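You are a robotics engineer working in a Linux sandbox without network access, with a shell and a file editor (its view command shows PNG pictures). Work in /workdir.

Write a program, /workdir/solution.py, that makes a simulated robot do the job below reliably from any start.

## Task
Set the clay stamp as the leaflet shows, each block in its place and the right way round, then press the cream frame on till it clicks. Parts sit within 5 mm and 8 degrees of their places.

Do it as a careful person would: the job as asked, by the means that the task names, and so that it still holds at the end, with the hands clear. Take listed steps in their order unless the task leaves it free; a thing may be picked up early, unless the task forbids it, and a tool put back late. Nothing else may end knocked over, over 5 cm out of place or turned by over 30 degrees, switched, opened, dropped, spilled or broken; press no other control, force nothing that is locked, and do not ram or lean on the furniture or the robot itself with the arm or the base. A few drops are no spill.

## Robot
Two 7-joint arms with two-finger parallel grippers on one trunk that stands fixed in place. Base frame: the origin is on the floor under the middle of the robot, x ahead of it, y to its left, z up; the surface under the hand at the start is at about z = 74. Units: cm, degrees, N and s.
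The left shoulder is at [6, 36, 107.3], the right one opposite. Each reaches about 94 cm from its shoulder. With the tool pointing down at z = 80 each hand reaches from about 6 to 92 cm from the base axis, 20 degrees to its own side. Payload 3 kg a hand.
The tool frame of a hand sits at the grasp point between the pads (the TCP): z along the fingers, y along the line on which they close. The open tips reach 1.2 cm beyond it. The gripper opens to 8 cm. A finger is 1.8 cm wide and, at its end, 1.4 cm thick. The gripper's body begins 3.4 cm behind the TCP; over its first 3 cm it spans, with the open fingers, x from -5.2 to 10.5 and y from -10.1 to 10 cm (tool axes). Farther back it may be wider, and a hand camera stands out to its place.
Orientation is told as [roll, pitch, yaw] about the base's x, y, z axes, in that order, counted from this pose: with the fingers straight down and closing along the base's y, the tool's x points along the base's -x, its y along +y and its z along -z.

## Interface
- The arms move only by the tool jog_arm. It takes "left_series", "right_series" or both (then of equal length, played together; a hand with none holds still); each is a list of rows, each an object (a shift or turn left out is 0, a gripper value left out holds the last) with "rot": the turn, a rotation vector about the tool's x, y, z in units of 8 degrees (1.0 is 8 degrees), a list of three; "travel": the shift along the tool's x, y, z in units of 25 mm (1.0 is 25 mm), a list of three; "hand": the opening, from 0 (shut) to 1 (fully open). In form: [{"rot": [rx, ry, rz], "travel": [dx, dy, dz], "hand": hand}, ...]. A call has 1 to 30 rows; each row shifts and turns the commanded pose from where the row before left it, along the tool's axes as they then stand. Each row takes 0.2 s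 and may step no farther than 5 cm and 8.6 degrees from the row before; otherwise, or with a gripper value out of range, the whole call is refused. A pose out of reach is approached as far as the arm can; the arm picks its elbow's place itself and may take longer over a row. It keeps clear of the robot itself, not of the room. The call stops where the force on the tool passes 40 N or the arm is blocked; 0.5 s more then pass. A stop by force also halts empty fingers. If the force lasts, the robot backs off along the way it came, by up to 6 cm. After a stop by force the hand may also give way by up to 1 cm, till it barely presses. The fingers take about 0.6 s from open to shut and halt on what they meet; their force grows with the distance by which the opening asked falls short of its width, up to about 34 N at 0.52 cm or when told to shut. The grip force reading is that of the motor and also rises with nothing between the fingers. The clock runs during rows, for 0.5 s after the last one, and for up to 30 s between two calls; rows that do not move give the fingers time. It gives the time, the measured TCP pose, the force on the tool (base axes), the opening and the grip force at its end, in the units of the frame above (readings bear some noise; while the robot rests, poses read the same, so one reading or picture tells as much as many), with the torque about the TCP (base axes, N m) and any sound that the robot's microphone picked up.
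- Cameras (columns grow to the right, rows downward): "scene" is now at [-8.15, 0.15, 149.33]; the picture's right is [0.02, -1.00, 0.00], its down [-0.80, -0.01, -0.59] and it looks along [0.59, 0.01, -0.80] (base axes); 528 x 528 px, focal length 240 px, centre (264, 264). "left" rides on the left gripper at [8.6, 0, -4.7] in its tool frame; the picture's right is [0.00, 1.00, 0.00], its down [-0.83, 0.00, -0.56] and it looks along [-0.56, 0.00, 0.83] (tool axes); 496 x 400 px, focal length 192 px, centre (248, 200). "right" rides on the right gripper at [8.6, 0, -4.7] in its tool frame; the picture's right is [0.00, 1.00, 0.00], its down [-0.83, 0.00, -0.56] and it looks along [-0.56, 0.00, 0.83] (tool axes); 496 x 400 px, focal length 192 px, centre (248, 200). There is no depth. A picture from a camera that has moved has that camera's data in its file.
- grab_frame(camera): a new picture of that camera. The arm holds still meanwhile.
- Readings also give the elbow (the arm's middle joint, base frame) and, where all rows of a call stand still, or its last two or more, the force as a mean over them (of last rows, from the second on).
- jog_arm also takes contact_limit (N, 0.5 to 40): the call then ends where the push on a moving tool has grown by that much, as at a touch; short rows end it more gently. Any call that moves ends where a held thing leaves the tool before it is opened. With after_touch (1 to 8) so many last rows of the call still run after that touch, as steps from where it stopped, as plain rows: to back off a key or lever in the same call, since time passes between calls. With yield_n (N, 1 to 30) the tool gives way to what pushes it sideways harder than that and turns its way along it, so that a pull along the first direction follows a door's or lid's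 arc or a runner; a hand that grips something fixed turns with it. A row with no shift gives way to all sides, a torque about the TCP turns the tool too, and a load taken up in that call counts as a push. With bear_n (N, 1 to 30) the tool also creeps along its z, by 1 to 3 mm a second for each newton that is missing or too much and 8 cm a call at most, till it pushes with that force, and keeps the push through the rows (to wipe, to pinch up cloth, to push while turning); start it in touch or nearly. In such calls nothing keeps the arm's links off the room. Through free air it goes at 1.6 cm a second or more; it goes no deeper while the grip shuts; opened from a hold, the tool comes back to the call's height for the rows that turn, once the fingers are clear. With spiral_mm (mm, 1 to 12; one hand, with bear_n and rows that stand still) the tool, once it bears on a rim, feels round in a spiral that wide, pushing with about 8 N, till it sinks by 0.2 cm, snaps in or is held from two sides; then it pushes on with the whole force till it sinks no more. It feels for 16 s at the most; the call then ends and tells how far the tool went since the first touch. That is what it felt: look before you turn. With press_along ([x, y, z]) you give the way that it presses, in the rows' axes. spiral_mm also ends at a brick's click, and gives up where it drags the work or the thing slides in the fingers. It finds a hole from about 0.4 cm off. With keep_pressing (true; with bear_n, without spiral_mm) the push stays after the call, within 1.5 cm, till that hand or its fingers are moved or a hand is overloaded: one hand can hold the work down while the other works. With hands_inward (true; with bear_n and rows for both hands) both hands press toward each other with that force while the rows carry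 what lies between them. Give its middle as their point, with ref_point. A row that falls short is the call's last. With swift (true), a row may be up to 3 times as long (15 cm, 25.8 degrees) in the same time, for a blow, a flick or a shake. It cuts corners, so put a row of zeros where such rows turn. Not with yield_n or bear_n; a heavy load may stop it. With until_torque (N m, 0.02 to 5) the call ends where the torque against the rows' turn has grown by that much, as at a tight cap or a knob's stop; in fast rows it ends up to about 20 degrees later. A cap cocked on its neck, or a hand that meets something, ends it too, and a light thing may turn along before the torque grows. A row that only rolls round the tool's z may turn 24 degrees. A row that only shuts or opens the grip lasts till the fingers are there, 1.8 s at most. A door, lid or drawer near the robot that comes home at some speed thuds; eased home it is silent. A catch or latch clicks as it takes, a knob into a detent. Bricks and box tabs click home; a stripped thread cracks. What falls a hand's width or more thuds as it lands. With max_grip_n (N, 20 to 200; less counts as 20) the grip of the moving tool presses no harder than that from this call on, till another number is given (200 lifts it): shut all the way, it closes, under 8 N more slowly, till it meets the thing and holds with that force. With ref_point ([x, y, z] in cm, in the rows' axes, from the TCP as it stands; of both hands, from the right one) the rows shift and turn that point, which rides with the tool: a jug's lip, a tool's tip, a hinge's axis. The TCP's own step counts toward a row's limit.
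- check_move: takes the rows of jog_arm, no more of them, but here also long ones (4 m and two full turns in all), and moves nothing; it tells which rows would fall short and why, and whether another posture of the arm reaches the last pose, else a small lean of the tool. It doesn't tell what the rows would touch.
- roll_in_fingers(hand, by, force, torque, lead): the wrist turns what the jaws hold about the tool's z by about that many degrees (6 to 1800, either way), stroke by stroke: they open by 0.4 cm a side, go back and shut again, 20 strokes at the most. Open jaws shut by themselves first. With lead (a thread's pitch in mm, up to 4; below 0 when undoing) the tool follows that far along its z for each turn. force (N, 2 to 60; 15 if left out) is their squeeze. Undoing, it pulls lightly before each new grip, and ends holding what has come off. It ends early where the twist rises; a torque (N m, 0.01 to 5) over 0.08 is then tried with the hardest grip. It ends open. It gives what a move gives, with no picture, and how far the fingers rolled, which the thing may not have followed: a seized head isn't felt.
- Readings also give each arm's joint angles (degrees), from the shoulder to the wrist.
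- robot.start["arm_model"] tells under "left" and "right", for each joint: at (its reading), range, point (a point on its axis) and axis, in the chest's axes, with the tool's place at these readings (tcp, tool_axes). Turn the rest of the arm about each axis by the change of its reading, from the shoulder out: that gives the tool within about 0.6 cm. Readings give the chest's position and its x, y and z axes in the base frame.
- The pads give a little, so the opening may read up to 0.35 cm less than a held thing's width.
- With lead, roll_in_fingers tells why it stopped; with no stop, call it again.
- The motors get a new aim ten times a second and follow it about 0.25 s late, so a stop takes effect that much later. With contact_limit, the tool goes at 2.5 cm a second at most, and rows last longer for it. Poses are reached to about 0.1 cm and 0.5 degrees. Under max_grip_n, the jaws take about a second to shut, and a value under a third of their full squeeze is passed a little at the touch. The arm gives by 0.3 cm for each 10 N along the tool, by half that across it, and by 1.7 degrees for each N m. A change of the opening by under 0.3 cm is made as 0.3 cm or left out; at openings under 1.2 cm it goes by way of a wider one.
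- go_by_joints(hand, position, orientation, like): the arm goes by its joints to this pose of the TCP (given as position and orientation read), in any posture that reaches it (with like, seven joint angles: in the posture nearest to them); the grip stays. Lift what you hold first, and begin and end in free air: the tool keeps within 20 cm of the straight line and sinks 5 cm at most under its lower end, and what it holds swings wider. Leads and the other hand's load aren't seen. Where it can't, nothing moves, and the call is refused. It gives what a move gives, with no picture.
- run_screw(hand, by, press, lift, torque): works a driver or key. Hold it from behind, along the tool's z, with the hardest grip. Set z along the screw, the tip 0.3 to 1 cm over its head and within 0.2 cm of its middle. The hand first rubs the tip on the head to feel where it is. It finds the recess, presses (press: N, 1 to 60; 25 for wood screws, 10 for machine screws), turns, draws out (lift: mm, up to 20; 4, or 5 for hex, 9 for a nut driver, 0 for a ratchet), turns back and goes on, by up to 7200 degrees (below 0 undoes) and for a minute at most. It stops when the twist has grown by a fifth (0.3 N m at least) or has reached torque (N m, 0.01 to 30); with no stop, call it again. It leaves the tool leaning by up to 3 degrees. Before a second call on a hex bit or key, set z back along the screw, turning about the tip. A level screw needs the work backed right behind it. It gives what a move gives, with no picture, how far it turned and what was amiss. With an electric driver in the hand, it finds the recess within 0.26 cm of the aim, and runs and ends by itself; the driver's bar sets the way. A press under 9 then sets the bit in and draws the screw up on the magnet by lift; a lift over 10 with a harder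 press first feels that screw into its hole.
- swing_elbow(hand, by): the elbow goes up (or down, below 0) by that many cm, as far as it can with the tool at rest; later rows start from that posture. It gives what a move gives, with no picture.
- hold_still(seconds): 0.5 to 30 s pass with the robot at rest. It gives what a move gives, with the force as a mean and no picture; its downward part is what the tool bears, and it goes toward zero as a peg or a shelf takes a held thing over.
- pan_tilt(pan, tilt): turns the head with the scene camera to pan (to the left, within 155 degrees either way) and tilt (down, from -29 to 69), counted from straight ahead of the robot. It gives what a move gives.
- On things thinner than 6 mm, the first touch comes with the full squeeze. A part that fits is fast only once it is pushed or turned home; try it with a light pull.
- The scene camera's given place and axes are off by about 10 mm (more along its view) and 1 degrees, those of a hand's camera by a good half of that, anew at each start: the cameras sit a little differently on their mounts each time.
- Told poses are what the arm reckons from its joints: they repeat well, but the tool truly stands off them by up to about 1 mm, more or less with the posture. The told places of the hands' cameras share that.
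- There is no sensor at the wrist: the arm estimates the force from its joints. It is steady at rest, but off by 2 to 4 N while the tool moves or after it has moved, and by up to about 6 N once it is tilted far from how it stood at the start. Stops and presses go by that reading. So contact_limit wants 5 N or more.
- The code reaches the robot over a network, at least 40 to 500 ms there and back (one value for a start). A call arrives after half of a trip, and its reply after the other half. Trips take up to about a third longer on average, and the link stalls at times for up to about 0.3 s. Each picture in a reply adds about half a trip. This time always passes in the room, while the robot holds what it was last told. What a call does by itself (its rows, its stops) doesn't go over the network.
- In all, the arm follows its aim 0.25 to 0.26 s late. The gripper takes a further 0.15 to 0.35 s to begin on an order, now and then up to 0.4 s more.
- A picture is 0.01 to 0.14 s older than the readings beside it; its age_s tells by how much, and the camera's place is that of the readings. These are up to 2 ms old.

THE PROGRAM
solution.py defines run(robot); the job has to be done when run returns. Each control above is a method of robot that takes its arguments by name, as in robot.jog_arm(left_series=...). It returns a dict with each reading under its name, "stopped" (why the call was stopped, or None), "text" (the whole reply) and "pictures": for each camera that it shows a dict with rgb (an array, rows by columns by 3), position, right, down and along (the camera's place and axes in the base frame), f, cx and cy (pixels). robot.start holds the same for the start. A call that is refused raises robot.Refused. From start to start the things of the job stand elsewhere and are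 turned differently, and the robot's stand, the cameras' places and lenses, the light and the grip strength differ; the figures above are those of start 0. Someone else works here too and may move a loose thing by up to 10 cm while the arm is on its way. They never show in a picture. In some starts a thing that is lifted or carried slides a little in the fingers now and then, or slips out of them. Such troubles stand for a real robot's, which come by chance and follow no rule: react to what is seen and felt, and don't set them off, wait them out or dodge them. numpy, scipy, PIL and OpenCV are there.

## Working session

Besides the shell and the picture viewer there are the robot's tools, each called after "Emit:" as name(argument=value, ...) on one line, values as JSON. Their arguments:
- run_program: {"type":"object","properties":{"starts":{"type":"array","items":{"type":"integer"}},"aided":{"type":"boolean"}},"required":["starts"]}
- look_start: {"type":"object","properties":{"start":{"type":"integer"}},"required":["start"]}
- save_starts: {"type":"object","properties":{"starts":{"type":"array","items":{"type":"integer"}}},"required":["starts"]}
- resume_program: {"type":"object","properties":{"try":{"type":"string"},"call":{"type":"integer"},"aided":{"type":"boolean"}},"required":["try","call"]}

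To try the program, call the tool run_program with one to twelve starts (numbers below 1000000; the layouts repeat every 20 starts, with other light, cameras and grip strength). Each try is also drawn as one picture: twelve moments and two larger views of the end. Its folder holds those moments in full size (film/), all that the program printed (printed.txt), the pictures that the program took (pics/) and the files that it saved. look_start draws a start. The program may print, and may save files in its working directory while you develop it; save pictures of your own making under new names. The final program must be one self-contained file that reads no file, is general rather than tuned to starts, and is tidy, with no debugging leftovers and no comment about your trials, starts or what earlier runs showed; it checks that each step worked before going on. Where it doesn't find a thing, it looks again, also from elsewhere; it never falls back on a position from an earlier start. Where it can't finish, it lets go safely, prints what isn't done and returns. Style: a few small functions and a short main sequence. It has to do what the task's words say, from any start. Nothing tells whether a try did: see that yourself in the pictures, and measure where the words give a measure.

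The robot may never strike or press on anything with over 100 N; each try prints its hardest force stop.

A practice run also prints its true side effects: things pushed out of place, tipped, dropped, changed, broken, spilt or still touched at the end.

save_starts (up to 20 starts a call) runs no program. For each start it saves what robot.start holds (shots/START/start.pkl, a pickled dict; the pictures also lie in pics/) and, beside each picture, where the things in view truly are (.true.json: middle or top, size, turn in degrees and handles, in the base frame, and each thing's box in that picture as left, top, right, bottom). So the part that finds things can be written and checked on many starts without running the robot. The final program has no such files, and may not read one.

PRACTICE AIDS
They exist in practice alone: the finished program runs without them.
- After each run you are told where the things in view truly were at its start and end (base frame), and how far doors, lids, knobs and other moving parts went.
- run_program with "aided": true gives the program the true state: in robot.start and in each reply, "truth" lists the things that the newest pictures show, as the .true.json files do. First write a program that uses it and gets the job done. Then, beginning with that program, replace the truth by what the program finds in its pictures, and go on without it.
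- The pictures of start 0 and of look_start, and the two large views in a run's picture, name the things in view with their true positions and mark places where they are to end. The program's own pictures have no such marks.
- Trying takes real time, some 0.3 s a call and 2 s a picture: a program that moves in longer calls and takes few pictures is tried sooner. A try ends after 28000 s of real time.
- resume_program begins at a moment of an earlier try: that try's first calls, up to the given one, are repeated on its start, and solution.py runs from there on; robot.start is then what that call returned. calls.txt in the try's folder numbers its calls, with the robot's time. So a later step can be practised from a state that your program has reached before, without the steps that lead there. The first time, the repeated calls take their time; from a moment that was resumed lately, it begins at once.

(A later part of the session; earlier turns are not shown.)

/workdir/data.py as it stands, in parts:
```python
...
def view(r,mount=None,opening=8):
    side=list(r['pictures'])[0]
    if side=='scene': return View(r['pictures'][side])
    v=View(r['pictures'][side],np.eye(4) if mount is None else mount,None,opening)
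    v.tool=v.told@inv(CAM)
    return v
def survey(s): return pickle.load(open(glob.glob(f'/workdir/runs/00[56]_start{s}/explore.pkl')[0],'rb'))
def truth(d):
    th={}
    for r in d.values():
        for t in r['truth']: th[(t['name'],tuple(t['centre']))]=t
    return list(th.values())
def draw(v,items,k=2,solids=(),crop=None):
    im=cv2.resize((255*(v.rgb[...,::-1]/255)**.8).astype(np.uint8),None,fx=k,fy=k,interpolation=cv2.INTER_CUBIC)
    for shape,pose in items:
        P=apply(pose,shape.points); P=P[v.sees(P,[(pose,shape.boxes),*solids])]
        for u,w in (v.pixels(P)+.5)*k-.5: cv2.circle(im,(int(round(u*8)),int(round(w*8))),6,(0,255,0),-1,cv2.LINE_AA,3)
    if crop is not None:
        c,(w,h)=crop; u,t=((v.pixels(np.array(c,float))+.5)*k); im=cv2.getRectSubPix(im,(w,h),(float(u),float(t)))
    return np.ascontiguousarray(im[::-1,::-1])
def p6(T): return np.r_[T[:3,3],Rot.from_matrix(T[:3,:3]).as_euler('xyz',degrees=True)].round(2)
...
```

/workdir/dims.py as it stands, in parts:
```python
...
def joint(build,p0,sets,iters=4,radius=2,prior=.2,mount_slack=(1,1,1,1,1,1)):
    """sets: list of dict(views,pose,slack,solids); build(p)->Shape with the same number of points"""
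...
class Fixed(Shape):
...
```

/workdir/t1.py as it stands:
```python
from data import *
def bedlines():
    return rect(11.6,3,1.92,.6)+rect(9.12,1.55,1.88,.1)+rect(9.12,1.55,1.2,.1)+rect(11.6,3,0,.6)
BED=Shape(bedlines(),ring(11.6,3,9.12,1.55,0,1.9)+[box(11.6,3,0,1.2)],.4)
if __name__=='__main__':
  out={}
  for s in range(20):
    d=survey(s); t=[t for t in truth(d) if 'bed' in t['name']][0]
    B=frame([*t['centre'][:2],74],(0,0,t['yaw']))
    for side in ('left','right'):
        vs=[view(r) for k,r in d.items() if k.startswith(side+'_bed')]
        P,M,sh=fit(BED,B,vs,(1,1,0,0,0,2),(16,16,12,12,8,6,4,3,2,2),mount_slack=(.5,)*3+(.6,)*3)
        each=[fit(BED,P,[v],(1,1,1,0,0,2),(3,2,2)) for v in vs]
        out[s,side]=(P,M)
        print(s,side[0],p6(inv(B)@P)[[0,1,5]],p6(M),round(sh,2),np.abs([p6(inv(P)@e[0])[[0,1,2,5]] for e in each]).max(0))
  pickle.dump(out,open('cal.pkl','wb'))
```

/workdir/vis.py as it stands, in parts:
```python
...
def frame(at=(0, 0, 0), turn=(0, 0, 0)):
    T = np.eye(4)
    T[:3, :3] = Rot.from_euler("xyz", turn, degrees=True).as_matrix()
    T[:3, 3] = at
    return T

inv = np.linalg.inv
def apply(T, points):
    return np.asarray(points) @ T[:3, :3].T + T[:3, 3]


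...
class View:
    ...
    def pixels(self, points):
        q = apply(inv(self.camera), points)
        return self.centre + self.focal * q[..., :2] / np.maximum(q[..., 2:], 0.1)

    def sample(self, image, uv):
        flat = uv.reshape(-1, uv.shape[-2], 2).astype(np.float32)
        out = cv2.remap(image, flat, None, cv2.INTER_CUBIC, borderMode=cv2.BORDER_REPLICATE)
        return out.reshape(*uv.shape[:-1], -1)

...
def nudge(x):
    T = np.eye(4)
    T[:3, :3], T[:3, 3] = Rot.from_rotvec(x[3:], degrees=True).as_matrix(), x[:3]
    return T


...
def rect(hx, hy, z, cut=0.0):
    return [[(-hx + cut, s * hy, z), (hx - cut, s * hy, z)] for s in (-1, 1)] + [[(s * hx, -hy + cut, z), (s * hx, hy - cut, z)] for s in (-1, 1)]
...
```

```bash
cd /workdir && cat > t4.py <<'E'
from dims import *
print(pickle.load(open('cal0.pkl','rb')))
d=pickle.load(open('runs/003_start0/explore.pkl','rb')); print(list(d))
d2=pickle.load(open('runs/002_start0/explore.pkl','rb')); print(list(d2))
for t in truth(survey(0)): print(t)
E
python t4.py; cat cal3.py; sed -n 1,200p ba.py
```

```text
{'right': array([ 0.04763063, -0.29012764, -0.40920389, -0.00459464,  0.00100711, -0.01125528]), 'left': array([-0.21554893, -0.23847434, -0.14983353,  0.00111561, -0.00125282,  0.00107296])}
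['S2_top', 'S2_0', 'S2_1', 'S2_2', 'S2_3', 'T_top', 'T_1', 'T_2', 'T_3', 'V_top', 'V_0', 'V_1', 'V_2', 'V_3', 'E_top', 'E_0', 'E_2', 'E_3', 'C_top', 'C_0', 'C_1', 'C_2', 'C_3', 'right_bed_0', 'right_bed_0t', 'right_bed_1', 'right_bed_1t', 'right_bed_2', 'right_bed_2t', 'right_bed_3', 'right_bed_3t', 'right_bed_end-1', 'right_bed_end1', 'right_frame_0', 'right_frame_1', 'right_frame_1t', 'right_frame_3', 'O_top', 'O_0', 'O_2', 'O_3', 'A_top', 'R_top', 'R_0', 'R_1', 'R_2', 'R_3', 'S1_top', 'S1_0', 'S1_1', 'S1_3', 'I_top', 'I_0', 'I_1', 'I_3', 'left_bed_0', 'left_bed_0t', 'left_bed_1', 'left_bed_1t', 'left_bed_2', 'left_bed_2t', 'left_bed_end-1', 'left_bed_end1', 'left_frame_1', 'left_frame_1t', 'left_frame_2', 'left_frame_3']
['leaf1', 'leaf2', 'leaf3', 'leaf4', 'leaf5', 'leaf6', 'frame1', 'frame2', 'bed1', 'bed2', 'bed3', 'star1', 'star2', 'star3', 'blocks']
{'name': 'steel stamp bed', 'centre': [50.1, -12.9, 75.6], 'size': [23.2, 6.0, 3.2], 'yaw': -161.0, 'tilt': 0, 'foot_top_z': [74.0, 77.2]}
{'name': 'star block', 'centre': [61.3, 2.9, 75.6], 'size': [1.8, 3.0, 3.2], 'yaw': -64.0, 'tilt': 0, 'foot_top_z': [74.0, 77.1]}
{'name': 'letter block', 'centre': [74.5, -45.2, 75.6], 'size': [1.8, 3.0, 3.2], 'yaw': -86.0, 'tilt': 0, 'foot_top_z': [74.0, 77.1]}
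{'name': 'letter block', 'centre': [67.9, 0.1, 75.6], 'size': [1.8, 3.0, 3.2], 'yaw': -34.0, 'tilt': 0, 'foot_top_z': [74.0, 77.1]}
{'name': 'letter block', 'centre': [69.7, -40.0, 75.6], 'size': [1.8, 3.0, 3.2], 'yaw': 155.0, 'tilt': 0, 'foot_top_z': [74.0, 77.1]}
{'name': 'letter block', 'centre': [84.3, 10.0, 75.6], 'size': [1.8, 3.0, 3.2], 'yaw': 55.0, 'tilt': 0, 'foot_top_z': [74.0, 77.2]}
{'name': 'letter block', 'centre': [68.1, -24.9, 75.6], 'size': [1.8, 3.0, 3.2], 'yaw': -99.0, 'tilt': 0, 'foot_top_z': [74.0, 77.2]}
{'name': 'letter block', 'centre': [57.3, -1.2, 75.6], 'size': [1.8, 3.0, 3.2], 'yaw': -79.0, 'tilt': 0, 'foot_top_z': [74.0, 77.1]}
{'name': 'letter block', 'centre': [75.4, -24.3, 75.6], 'size': [1.8, 3.0, 3.2], 'yaw': 175.0, 'tilt': 0, 'foot_top_z': [74.0, 77.2]}
{'name': 'letter block', 'centre': [66.7, 25.9, 75.6], 'size': [1.8, 3.0, 3.2], 'yaw': 10.0, 'tilt': 0, 'foot_top_z': [74.0, 77.1]}
{'name': 'star block', 'centre': [50.9, -28.1, 75.6], 'size': [1.8, 3.0, 3.2], 'yaw': 94.0, 'tilt': 0, 'foot_top_z': [74.0, 77.1]}
{'name': 'keeper frame', 'centre': [77.6, -6.4, 75.8], 'size': [23.2, 5.0, 1.2], 'yaw': 80.0, 'tilt': 0, 'foot_top_z': [75.2, 76.4]}
{'name': 'frame rest', 'centre': [77.3, -5.6, 74.6], 'size': [15.0, 6.8, 1.2], 'yaw': -92.0, 'tilt': 0, 'foot_top_z': [74.0, 75.2]}
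{'name': 'small clay petal', 'centre': [72.8, 57.8, 77.5], 'size': [3.6, 2.6, 6.1], 'yaw': -90.0, 'tilt': 4, 'foot_top_z': [74.4, 80.6]}
{'name': 'stamp leaflet', 'centre': [99.3, -17.7, 87.3], 'size': [42.0, 19.3, 26.5], 'yaw': -86.0, 'tilt': 0, 'foot_top_z': [74.0, 100.5]}
import pickle,numpy as np
from ba import *
d=pickle.load(open('runs/003_start0/explore.pkl','rb'))
X={}
for side in ('right','left'):
    pics=[v['pictures'][side] for v in d.values() if side in v['pictures']]
    M=matches(pics)
    solve(pics,M,[0,1,2,3,4,5,6,7,10]);solve(pics,M,[0,1,2,3,4,5,10]); X[side]=solve(pics,M,[0,1,2,3,4,5])[:6]
pickle.dump(X,open('cal0.pkl','wb'))
import pickle,cv2,numpy as np,sys,itertools
from scipy.optimize import least_squares
from scipy.spatial.transform import Rotation as Rot
def cam(p):
    R=np.array([p['right'],p['down'],p['along']],float).T
    u,_,vt=np.linalg.svd(R); return np.array(p['position'],float),u@vt
def matches(pics,z=74.0):
    # rectify to table plane, match patches
    S=20.; out=[]
    rect=[]
    for p in pics:
        c,R=cam(p)
        ax=R[:,2]; mid=c+ax*(z-c[2])/ax[2]
        o=np.round(mid[:2]-20)
        X,Y=np.meshgrid(np.arange(800)/S+o[0],np.arange(800)/S+o[1])
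        P=(np.dstack([X,Y,np.full_like(X,z)])-c)@R
        u=p['cx']-.5+p['f']*P[...,0]/P[...,2]; v=p['cy']-.5+p['f']*P[...,1]/P[...,2]
        ok=(P[...,2]>1)&(u>2)&(u<493)&(v>2)&(v<265)
        g=cv2.remap(p['rgb'].astype(np.float32).mean(2),u.astype(np.float32),v.astype(np.float32),cv2.INTER_CUBIC)
        g=cv2.GaussianBlur(g,(0,0),2)-cv2.GaussianBlur(g,(0,0),10)
        rect.append((o,g,ok,u,v))
    for i,j in itertools.combinations(range(len(pics)),2):
        oi,gi,ki,ui,vi=rect[i]; oj,gj,kj,uj,vj=rect[j]
        m=cv2.erode(ki.astype(np.uint8),np.ones((41,41)))
        pts=cv2.goodFeaturesToTrack(gi,400,0.003,15,mask=m,blockSize=9)
        if pts is None: continue
        for x,y in pts[:,0].astype(int):
            if min(x,y)<20 or max(x,y)>779: continue
            xj,yj=(np.array([x,y])+(oi-oj)*S).astype(int)
            if min(xj,yj)<60 or max(xj,yj)>739 or not kj[yj,xj]: continue
            T=gi[y-16:y+17,x-16:x+17]
            if np.abs(T).max()>30: continue
            r=cv2.matchTemplate(gj[yj-56:yj+57,xj-56:xj+57],T,cv2.TM_CCOEFF_NORMED)
            _,mx,_,(a,b)=cv2.minMaxLoc(r)
            if mx<.88 or min(a,b)<1 or max(a,b)>79: continue
            dx=(r[b,a-1]-r[b,a+1])/(2*(r[b,a-1]-2*mx+r[b,a+1])); dy=(r[b-1,a]-r[b+1,a])/(2*(r[b-1,a]-2*mx+r[b+1,a]))
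            xx,yy=xj+a-40+dx,yj+b-40+dy
            uu=cv2.getRectSubPix(uj.astype(np.float32),(1,1),(float(xx),float(yy)))[0,0]; vv=cv2.getRectSubPix(vj.astype(np.float32),(1,1),(float(xx),float(yy)))[0,0]
            out.append((i,j,ui[y,x],vi[y,x],uu,vv))
    return np.array(out)
def solve(pics,M,free):
    C=np.array([cam(p)[0] for p in pics]); Rs=np.array([cam(p)[1] for p in pics])
    def back(x,i,u,v):
        f=pics[0]['f']*(1+x[6]); a=(u-247.5-x[8])/f; b=(v-199.5-x[9])/f; k=1+x[7]*(a*a+b*b)
        d=np.stack([a*k,b*k,np.ones_like(a)],1)@Rot.from_rotvec(x[3:6]).as_matrix().T
        d=np.einsum('nij,nj->ni',Rs[i],d); c=C[i]+Rs[i]@x[:3]
        return (c+d*((74+x[10]-c[:,2])/d[:,2])[:,None])[:,:2]
    def res(y):
        x=np.zeros(11); x[free]=y
        return (back(x,M[:,0].astype(int),M[:,2],M[:,3])-back(x,M[:,1].astype(int),M[:,4],M[:,5])).ravel()
    y=np.zeros(len(free))
    for sc in (.5,.2,.05): y=least_squares(res,y,loss='cauchy',f_scale=sc).x
    x=np.zeros(11); x[free]=y; r=np.abs(res(y))
    n=np.hypot(r[::2],r[1::2]); print(len(M),'inl',(n<.1).sum(),(n<.3).sum(),'med',np.median(n[n<.3]).round(4),'t',x[:3].round(3),'r',np.degrees(x[3:6]).round(3),'rest',x[6:].round(4))
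    return x
if __name__=='__main__':
    d=pickle.load(open('runs/002_start0/explore.pkl','rb'))
    pics=[v['pictures']['right'] for v in d.values()]
    M=matches(pics)
    for free in ([0,1,2,3,4,5],[0,1,2,3,4,5,10],[0,1,2,3,4,5,6,10],[0,1,2,3,4,5,6,7,10],list(range(11))): solve(pics,M,free)
```

```bash
cd /workdir && cat >> data.py <<'E'
def mount0(side):
    x=pickle.load(open('/workdir/cal0.pkl','rb'))[side]; return nudge(np.r_[x[:3],np.degrees(x[3:])])
def rectify(v,pose,z,xr,yr,S=40,grid=1):
    xs=np.arange(xr[0],xr[1],1/S); ys=np.arange(yr[1],yr[0],-1/S); X,Y=np.meshgrid(xs,ys)
    im=v.sample(v.rgb,v.pixels(apply(pose,np.dstack([X,Y,np.full_like(X,z)]))))
    im=np.ascontiguousarray((255*(np.clip(im[...,::-1],0,255)/255)**.7).astype(np.uint8))
    if grid:
        for x in np.arange(np.ceil(xr[0]),xr[1],grid):
            for y in np.arange(np.ceil(yr[0]),yr[1],grid): cv2.circle(im,(int(round((x-xr[0])*S)),int(round((yr[1]-y)*S))),1,(0,255,0),-1)
    return im
E
cat > t4.py <<'E'
from t1 import *
d=pickle.load(open('runs/003_start0/explore.pkl','rb'))
B=frame((50.1,-12.9,74),(0,0,-161))
ims=[]
for k in ('right_bed_0t','right_bed_1t','right_bed_2t','right_bed_end1','right_bed_end-1'):
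    v=view(d[k],mount0('right')); print(k,apply(inv(B),v.camera[:3,3]).round(1))
    ims.append(rectify(v,B,2,(-12.5,12.5),(-3.5,3.5),60,.5))
cv2.imwrite('tmp/a.png',np.vstack(ims))
E
python t4.py
```

```text
right_bed_0t [-1.   0.1 15.9]
right_bed_1t [-0.  -1.1 15.9]
right_bed_2t [ 1.1  0.  15.9]
right_bed_end1 [ 9.  -1.  10.9]
right_bed_end-1 [-9. -1. 11.]
```

View /workdir/tmp/a.png

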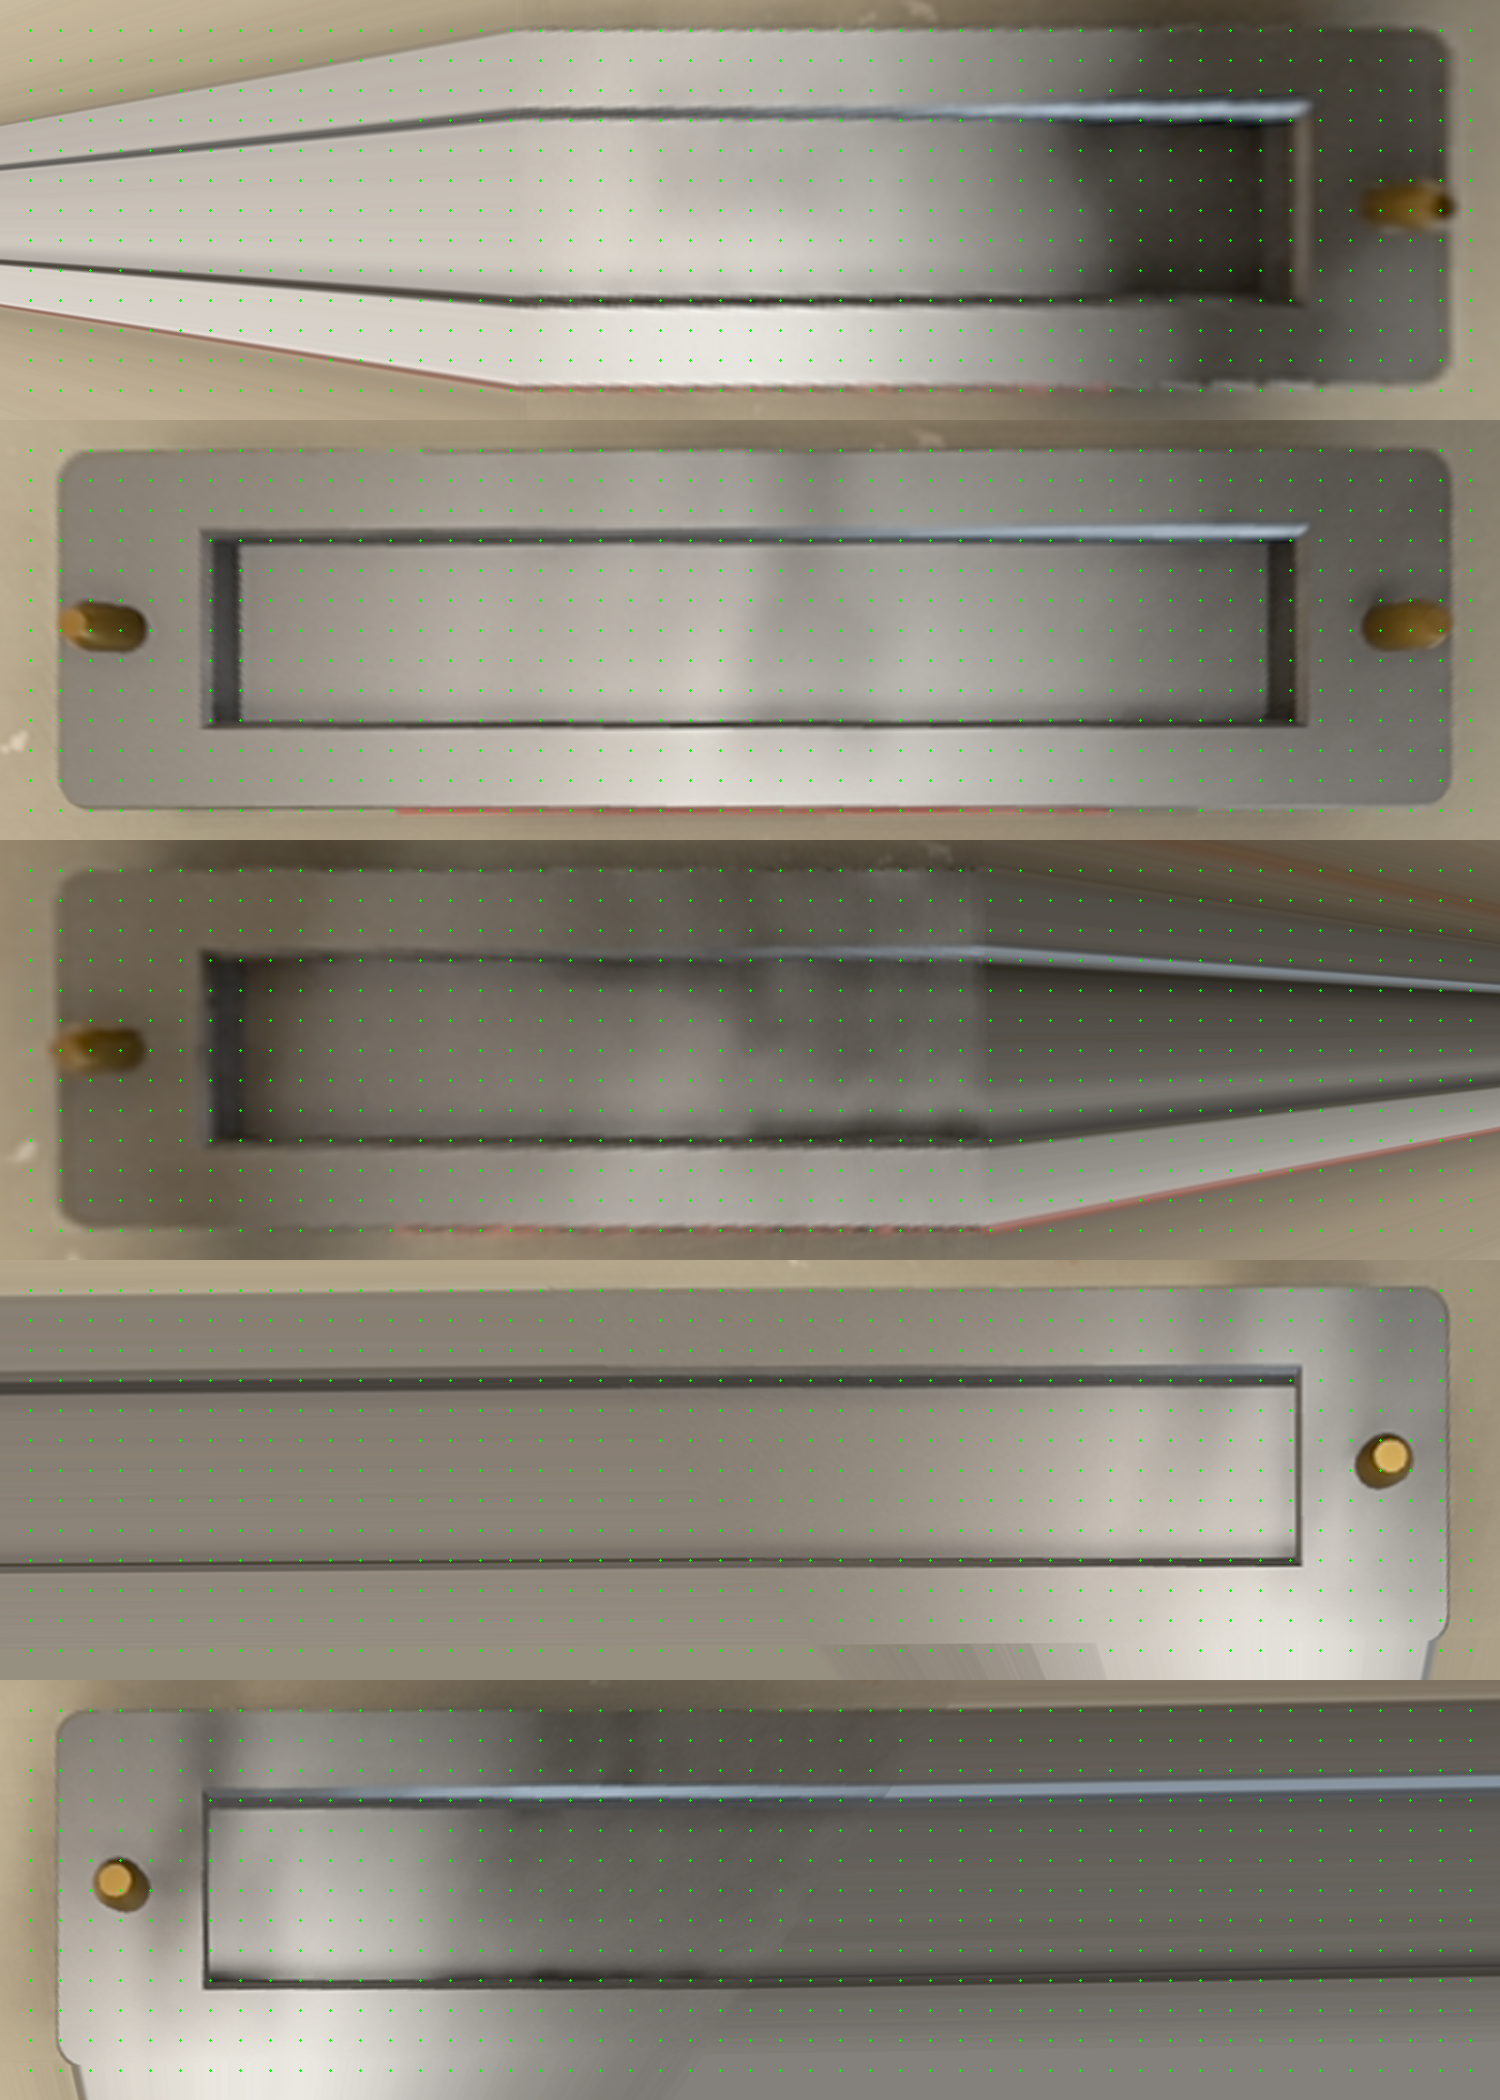

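```bash
cd /workdir && cat > t5.py <<'E'
from data import *
import json
def alltruth(s):
    th={}
    for f in glob.glob(f'shots/{s}/pics/*.true.json'):
        j=json.load(open(f)); j=j if isinstance(j,list) else j.get('things',j)
        for t in j: th[(t['name'],tuple(t['centre']))]=t
    for t in truth(survey(s)): th[(t['name'],tuple(t['centre']))]=t
    return list(th.values())
def T(t): return frame((*t['centre'][:2],0),(0,0,t['yaw']))
def dist(p,t,h=None):
    q=np.abs(apply(inv(T(t)),p)[...,:2])-np.array(h or t['size'][:2])/2
    return np.linalg.norm(np.maximum(q,0),axis=-1).min()
if __name__=='__main__':
  for s in range(20):
    th=truth(survey(s)); bl=[t for t in th if 'block' in t['name']]
    g=lambda n:[t for t in th if n in t['name']][0]
    bed,fr,rest,leaf=g('bed'),g('keeper'),g('frame rest'),g('leaflet')
    fing=lambda b:apply(T(b),[(x,y,0) for x in(-.9,.9) for y in(-3.2,-2,2,3.2)])
    c=lambda b:np.array([*b['centre'][:2],0])
    print(s,len(bl),'finger-bed %.1f'%min(dist(fing(b),bed) for b in bl),'finger-frame %.1f'%min(dist(fing(b),fr) for b in bl),'finger-rest %.1f'%min(dist(fing(b),rest) for b in bl),
      'finger-block %.1f'%min(dist(fing(b),o) for b in bl for o in bl if o is not b),'block-leaf',np.sort([dist(c(b),leaf) for b in bl])[:3].round(1),'frame-leaf %.1f'%dist(c(fr),leaf),'bed-leaf %.1f'%dist(apply(T(bed),[(-8,0,0),(8,0,0)]),leaf),
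      'bed',bed['centre'][:2],bed['yaw'])
E
python t5.py
```

```text
0 10 finger-bed 4.6 finger-frame 3.1 finger-rest 3.7 finger-block 0.8 block-leaf [ 8.4 14.7 17.6] frame-leaf 11.2 bed-leaf 31.4 bed [50.1, -12.9] -161.0
1 10 finger-bed 5.8 finger-frame 2.1 finger-rest 3.6 finger-block 0.9 block-leaf [ 7.7 11.8 16.2] frame-leaf 10.8 bed-leaf 23.7 bed [61.7, -4.9] -126.0
2 10 finger-bed 2.2 finger-frame 5.3 finger-rest 5.3 finger-block 1.1 block-leaf [ 8.  12.6 20. ] frame-leaf 8.1 bed-leaf 34.5 bed [40.9, 5.3] 60.0
3 10 finger-bed 9.7 finger-frame 0.9 finger-rest 4.5 finger-block 2.8 block-leaf [ 8.6 12.6 13.8] frame-leaf 10.5 bed-leaf 19.9 bed [60.7, -5.7] -161.0
4 10 finger-bed 3.2 finger-frame 1.3 finger-rest 3.5 finger-block 0.8 block-leaf [ 5.7  9.  17.2] frame-leaf 16.9 bed-leaf 36.4 bed [40.1, 12.2] -154.0
5 10 finger-bed 1.3 finger-frame 10.6 finger-rest 13.8 finger-block 2.2 block-leaf [ 5.3 16.6 18.7] frame-leaf 8.6 bed-leaf 22.8 bed [57.5, -6.7] 89.0
6 10 finger-bed 7.7 finger-frame 4.3 finger-rest 7.1 finger-block 2.1 block-leaf [10.1 13.4 16.9] frame-leaf 12.4 bed-leaf 32.9 bed [50.5, -8.9] 72.0
7 10 finger-bed 2.1 finger-frame 3.5 finger-rest 2.6 finger-block 6.2 block-leaf [12.  13.  13.6] frame-leaf 6.6 bed-leaf 18.0 bed [60.4, -3.5] -168.0
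8 10 finger-bed 4.9 finger-frame 5.2 finger-rest 8.7 finger-block 1.0 block-leaf [12.1 15.3 18. ] frame-leaf 9.9 bed-leaf 26.5 bed [57.3, -8.9] 11.0
9 10 finger-bed 3.5 finger-frame 4.1 finger-rest 7.5 finger-block 4.5 block-leaf [17.  17.2 18.7] frame-leaf 12.9 bed-leaf 24.3 bed [59.0, 0.8] 105.0
10 10 finger-bed 0.6 finger-frame 1.7 finger-rest 5.7 finger-block 3.4 block-leaf [14.6 14.7 15.9] frame-leaf 14.7 bed-leaf 26.0 bed [68.8, -6.6] 101.0
11 10 finger-bed 10.1 finger-frame 8.0 finger-rest 5.4 finger-block 1.5 block-leaf [11.8 14.9 22.6] frame-leaf 18.9 bed-leaf 39.7 bed [38.4, -11.9] -114.0
12 10 finger-bed 5.8 finger-frame 6.7 finger-rest 9.7 finger-block 1.8 block-leaf [15.6 16.5 18.3] frame-leaf 10.2 bed-leaf 23.1 bed [61.4, -10.2] 12.0
13 10 finger-bed 1.8 finger-frame 4.7 finger-rest 5.4 finger-block 1.3 block-leaf [16.1 19.6 23.5] frame-leaf 10.8 bed-leaf 25.4 bed [51.5, 1.7] 101.0
14 10 finger-bed 1.0 finger-frame 6.1 finger-rest 6.8 finger-block 0.3 block-leaf [ 8.4 16.6 16.8] frame-leaf 9.7 bed-leaf 22.7 bed [50.7, -4.7] 128.0
15 10 finger-bed 6.5 finger-frame 0.3 finger-rest 2.1 finger-block 0.6 block-leaf [ 6.1  7.5 12.1] frame-leaf 9.8 bed-leaf 26.7 bed [45.5, 0.6] 15.0
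16 10 finger-bed 8.7 finger-frame 0.7 finger-rest 1.7 finger-block 1.4 block-leaf [12.9 13.4 15.8] frame-leaf 5.8 bed-leaf 15.2 bed [55.8, -4.8] 161.0
17 10 finger-bed 4.6 finger-frame 3.8 finger-rest 3.0 finger-block 0.3 block-leaf [ 9.2 10.8 16.7] frame-leaf 16.6 bed-leaf 29.9 bed [47.8, 7.8] -60.0
18 10 finger-bed 4.5 finger-frame 4.0 finger-rest 8.1 finger-block 1.6 block-leaf [12.5 13.9 19.4] frame-leaf 8.4 bed-leaf 20.8 bed [57.4, -16.5] 174.0
19 10 finger-bed 4.1 finger-frame 3.7 finger-rest 3.0 finger-block 4.0 block-leaf [ 6.5 14.6 17.7] frame-leaf 10.6 bed-leaf 29.3 bed [43.5, -5.0] -175.0
```

```bash
cd /workdir && python - <<'E'
import pickle,numpy as np
s=pickle.load(open('shots/0/start.pkl','rb'))
print(s.keys()); m=s['arm_model']; print(m.keys() if hasattr(m,'keys') else m)
print(m['right'])
E
ls runs; ls runs/004_start0; cat runs/004_start0/calls.txt | cut -c1-200 | head -30
```

```text
dict_keys(['stopped', 'text', 'time_s', 'left_position', 'left_orientation', 'left_force', 'left_moment', 'left_opening', 'left_grip_force', 'left_joint angles', 'left_elbow', 'right_position', 'right_orientation', 'right_force', 'right_moment', 'right_opening', 'right_grip_force', 'right_joint angles', 'right_elbow', 'chest position', 'chest axes', 'head pan, tilt', 'pictures', 'arm_model'])
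dict_keys(['left', 'right'])
{'at': [-0.08, -11.68, 4.37, 141.84, 1.16, 49.86, 3.42], 'range': [[-164.0, 164.0], [-99.0, 99.0], [-164.0, 164.0], [6.0, 174.0], [-164.0, 164.0], [-33.0, 179.0], [-209.0, 119.0]], 'point': [[6.0, -36.0, 0.0], [6.0, -36.0, 0.0], [-0.4, -35.99, 30.95], [7.66, -35.37, 32.61], [42.24, -33.12, 14.13], [42.24, -33.12, 14.13], [51.02, -32.59, 3.42]], 'axis': [[0.0, 0.0, 1.0], [0.0014, 1.0, 0.0], [-0.2024, 0.0003, 0.9793], [-0.0733, 0.9972, -0.0154], [0.7625, 0.0461, -0.6454], [-0.0602, 0.9982, 0.0001], [-0.001, 0.0, -1.0]], 'slides': [False, False, False, False, False, False, False], 'tcp': [51.01, -32.59, -6.58], 'tool_axes': [[-1.0, -0.0005, 0.001], [-0.0005, 1.0, 0.0], [-0.001, 0.0, -1.0]]}
002_start0
003_start0
004_start0
005_start0
005_start1
005_start2
005_start3
005_start4
005_start5
005_start6
005_start7
005_start8
005_start9
006_start10
006_start11
006_start12
006_start13
006_start14
006_start15
006_start16
006_start17
006_start18
006_start19
calls.txt
explore.pkl
film
film.png
pics
printed.txt
solution.py
1 1.8 s jog_arm
2 4.7 s jog_arm
3 5.4 s jog_arm
4 6.2 s jog_arm
5 7.0 s jog_arm
6 7.7 s jog_arm
7 8.5 s jog_arm
8 9.3 s jog_arm
9 10.0 s jog_arm
10 10.8 s jog_arm
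11 11.5 s jog_arm
12 12.3 s jog_arm
13 13.0 s jog_arm
14 13.8 s jog_arm
15 14.5 s jog_arm
16 14.6 s grab_frame
17 15.4 s jog_arm
18 16.3 s jog_arm
19 16.4 s grab_frame
20 17.6 s jog_arm
21 17.6 s grab_frame
22 18.6 s jog_arm
23 18.6 s grab_frame
24 22.0 s jog_arm
25 22.8 s jog_arm
26 22.8 s grab_frame
27 23.7 s jog_arm
28 24.5 s jog_arm
29 24.5 s grab_frame
30 26.8 s jog_arm
```

```bash
cd /workdir && cat > t6.py <<'E'
from t5 import *
cal=pickle.load(open('cal.pkl','rb'))
ims=[]
for s in (5,16):
    d=survey(s); row=[]
    for k in ('right_scene','left_sB','right_sC'):
        side=k.split('_')[0]
        v=view(d[k],cal[s,side][1]); im=draw(v,[],1)
        if 'scene' in k: im=im[::-1,::-1][20:420]
        row.append(im)
    ims.append(np.hstack(row))
cv2.imwrite('tmp/a.png',np.vstack(ims))
E
python t6.py; ls runs/004_start0/film
```

```text
00_0s.png
01_5s.png
02_5s.png
03_11s.png
04_16s.png
05_22s.png
06_22s.png
07_28s.png
08_33s.png
09_39s.png
10_39s.png
11_42s.png
```

View /workdir/tmp/a.png

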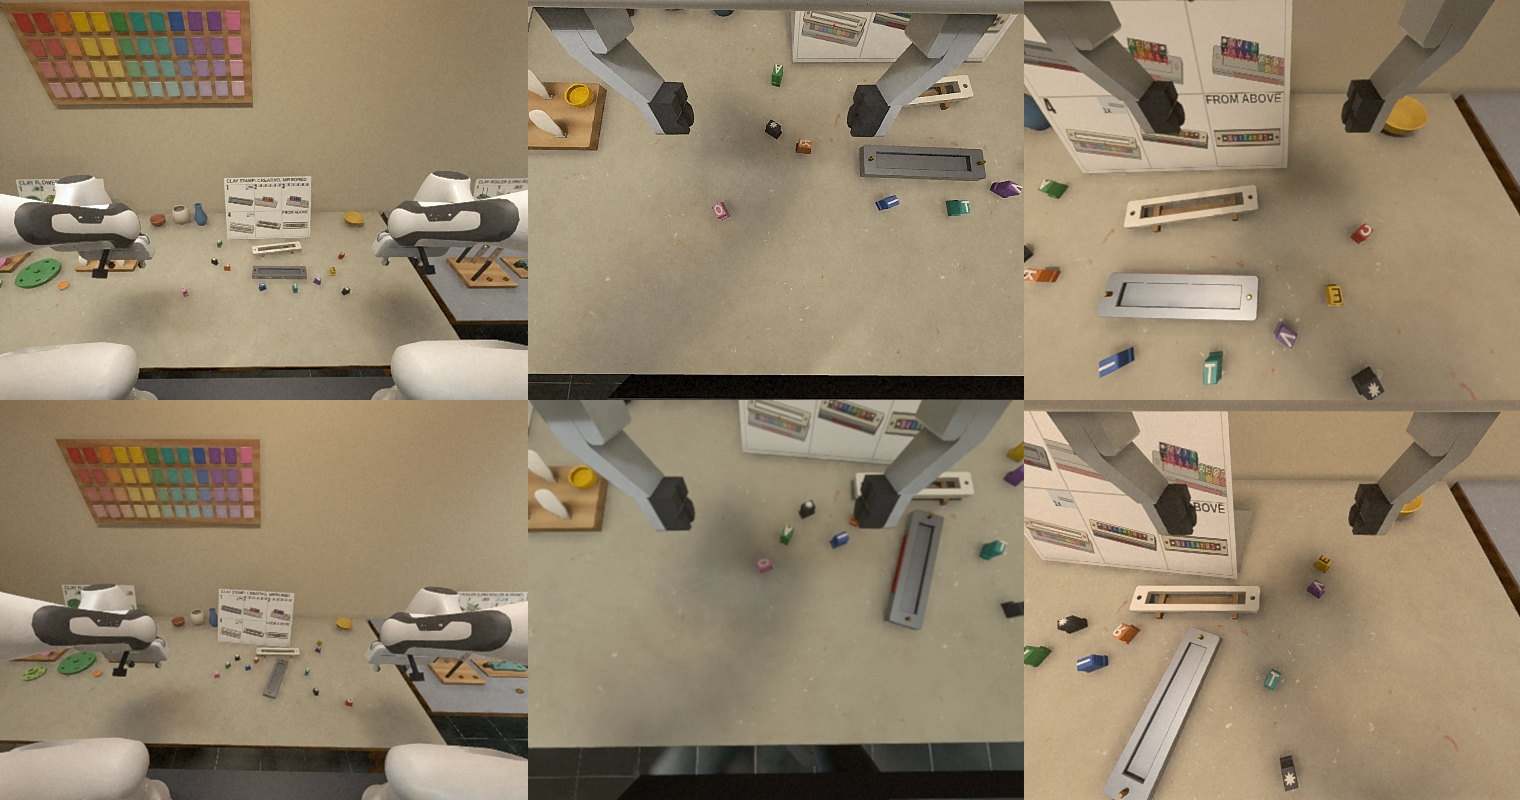

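View /workdir/runs/004_start0/film.png

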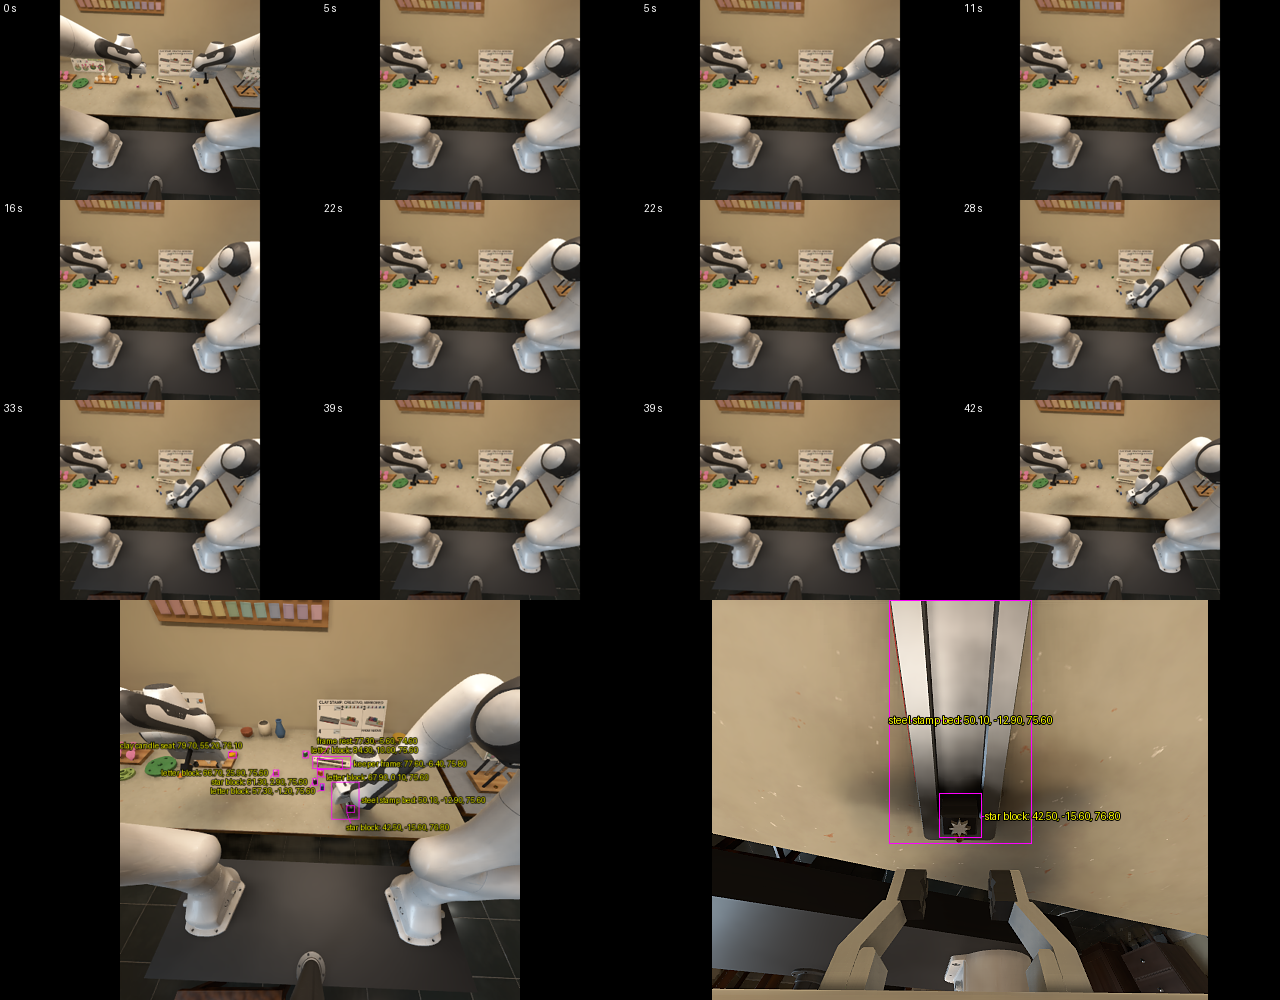

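```bash
cd /workdir && cat > t4.py <<'E'
from t1 import *
d=pickle.load(open('runs/003_start0/explore.pkl','rb'))
B=frame((77.6,-6.4,75.2),(0,0,80))
ims=[]
for k in ('right_frame_1t','right_frame_1','right_frame_3','left_frame_1t'):
    v=view(d[k],mount0(k.split('_')[0])); print(k,apply(inv(B),v.camera[:3,3]).round(1))
    ims.append(rectify(v,B,1.2,(-12.5,12.5),(-3.5,3.5),60,.5))
cv2.imwrite('tmp/a.png',np.vstack(ims))
E
python t4.py
```

```text
right_frame_1t [-0.1 -1.1 14.6]
right_frame_1 [-0.2 -8.9 10.7]
right_frame_3 [-0.   9.  10.7]
left_frame_1t [ 0.3 -0.9 14.5]
```

View /workdir/tmp/a.png

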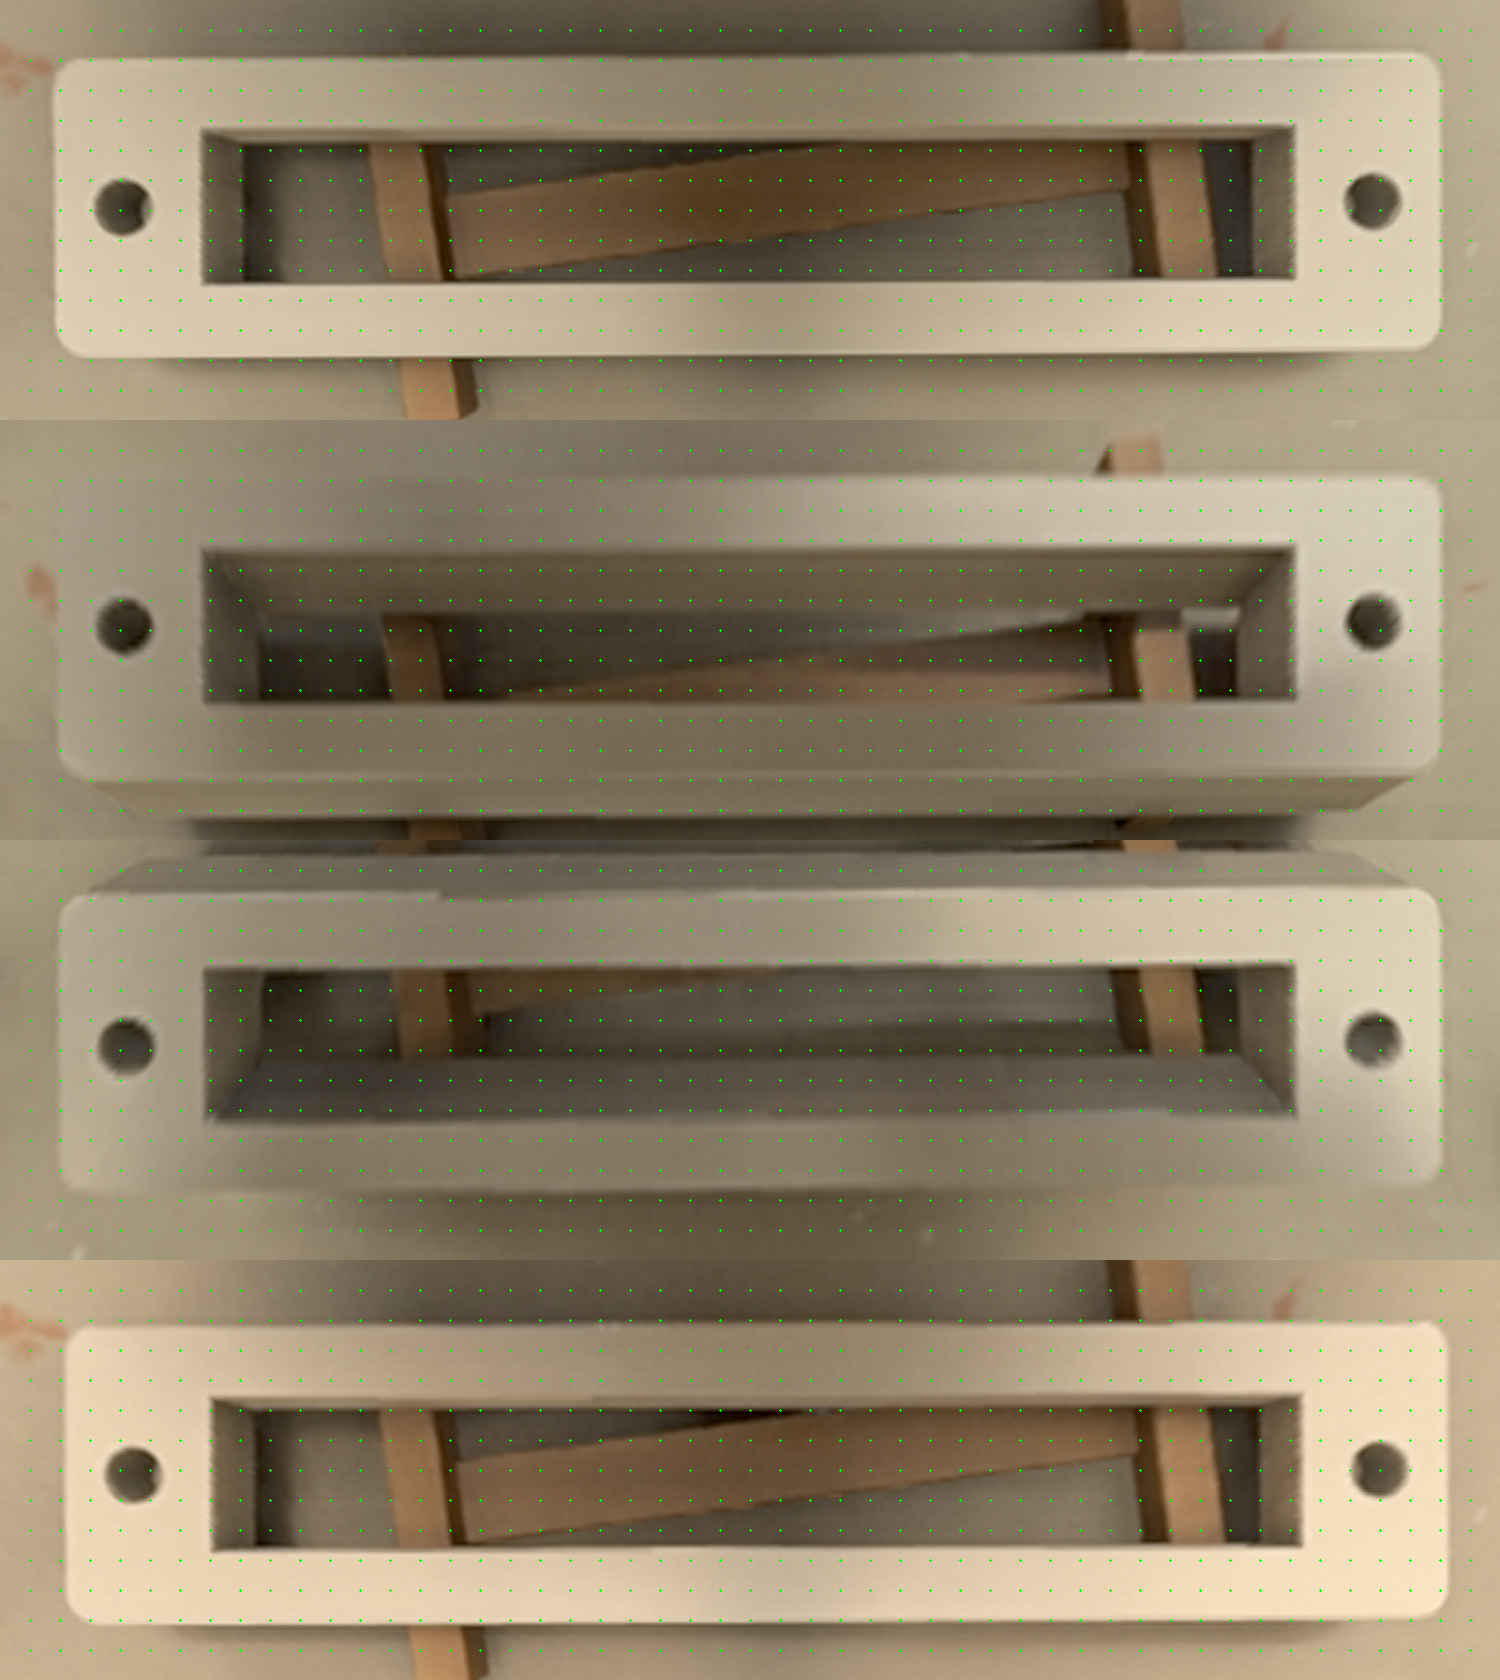

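```bash
cd /workdir
cat > t7.py <<'E'
from dims import *
d=pickle.load(open('runs/003_start0/explore.pkl','rb'))
TR={'S1':(61.3,2.9,-64),'C':(74.5,-45.2,-86),'R':(67.9,.1,-34),'E':(69.7,-40,155),'A':(84.3,10,55),'V':(68.1,-24.9,-99),'I':(57.3,-1.2,-79),'T':(75.4,-24.3,175),'O':(66.7,25.9,10),'S2':(50.9,-28.1,94)}
def lines(p):
    hx,fy,fz,by,tx,ty,tz=p
    L=rect(hx,fy,0,.1)+rect(hx,fy,fz,.1)[:2]+rect(tx,ty,tz,.15)
    for sx in(-1,1):
        for sy in(-1,1): L+=[[(sx*hx,sy*fy,.1),(sx*hx,sy*fy,fz-.1)],[(sx*hx,sy*by,fz+.1),(sx*hx,sy*by,2.6)]]
    return L
p0=[.89,1.5,.7,1.2,.85,1.16,2.8]
def build(p): return Fixed(lines(p),[box(p[0],p[1],0,p[2]),box(min(p[0],p[4]),min(p[3],p[5]),0,p[6])],.12,lines(p0))
def views(k): return [view(r,mount0(list(r['pictures'])[0])) for n,r in d.items() if n.startswith(k+'_')]
if __name__=='__main__':
    sets=[]
    for k,(x,y,a) in TR.items():
        if k in('E','A'): continue
        for v in views(k):
            P=fit(build(p0),frame((x,y,74),(0,0,a)),[v],(.3,.3,0,0,0,2),(5,4,3,2))[0]
            sets.append(dict(views=[v],pose=P,slack=(.3,.3,0,0,0,2),k=k))
    p=joint(build,p0,sets,4,mount_slack=(0,)*6,prior=.1)
    ims=[draw(S['views'][0],[(build(p),S['pose'])],3,crop=(apply(S['pose'],(0,0,1.5)),(240,260))) for S in sets[:32]]
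    cv2.imwrite('tmp/a.png',np.vstack([np.hstack(ims[i:i+8]) for i in range(0,32,8)]))
    for S in sets[:14]: print(S['k'],p6(S['pose']))
E
python t7.py
```

```text
[0.886 1.501 0.705 1.2   0.851 1.159 2.817] 0.655
[0.884 1.503 0.707 1.201 0.851 1.159 2.829] 0.661
[0.883 1.503 0.708 1.202 0.852 1.16  2.837] 0.664
[0.882 1.504 0.708 1.202 0.853 1.161 2.842] 0.666
S1 [ 61.29   3.05  74.     0.     0.   -64.03]
S1 [ 61.46   2.86  74.     0.     0.   -64.12]
S1 [ 61.26   2.96  74.     0.     0.   -66.34]
S1 [ 61.21   2.97  74.     0.     0.   -63.61]
C [ 74.42 -45.23  74.     0.     0.   -86.44]
C [ 74.39 -45.06  74.     0.     0.   -85.52]
C [ 74.55 -45.2   74.     0.     0.   -85.82]
C [ 74.43 -45.36  74.     0.     0.   -87.4 ]
C [ 74.26 -45.24  74.     0.     0.   -86.32]
R [ 68.04   0.16  74.     0.     0.   -32.9 ]
R [ 67.9    0.25  74.     0.     0.   -34.5 ]
R [ 67.91   0.06  74.     0.     0.   -34.09]
R [ 67.91   0.23  74.     0.     0.   -34.32]
R [ 67.93   0.04  74.     0.     0.   -35.25]
```

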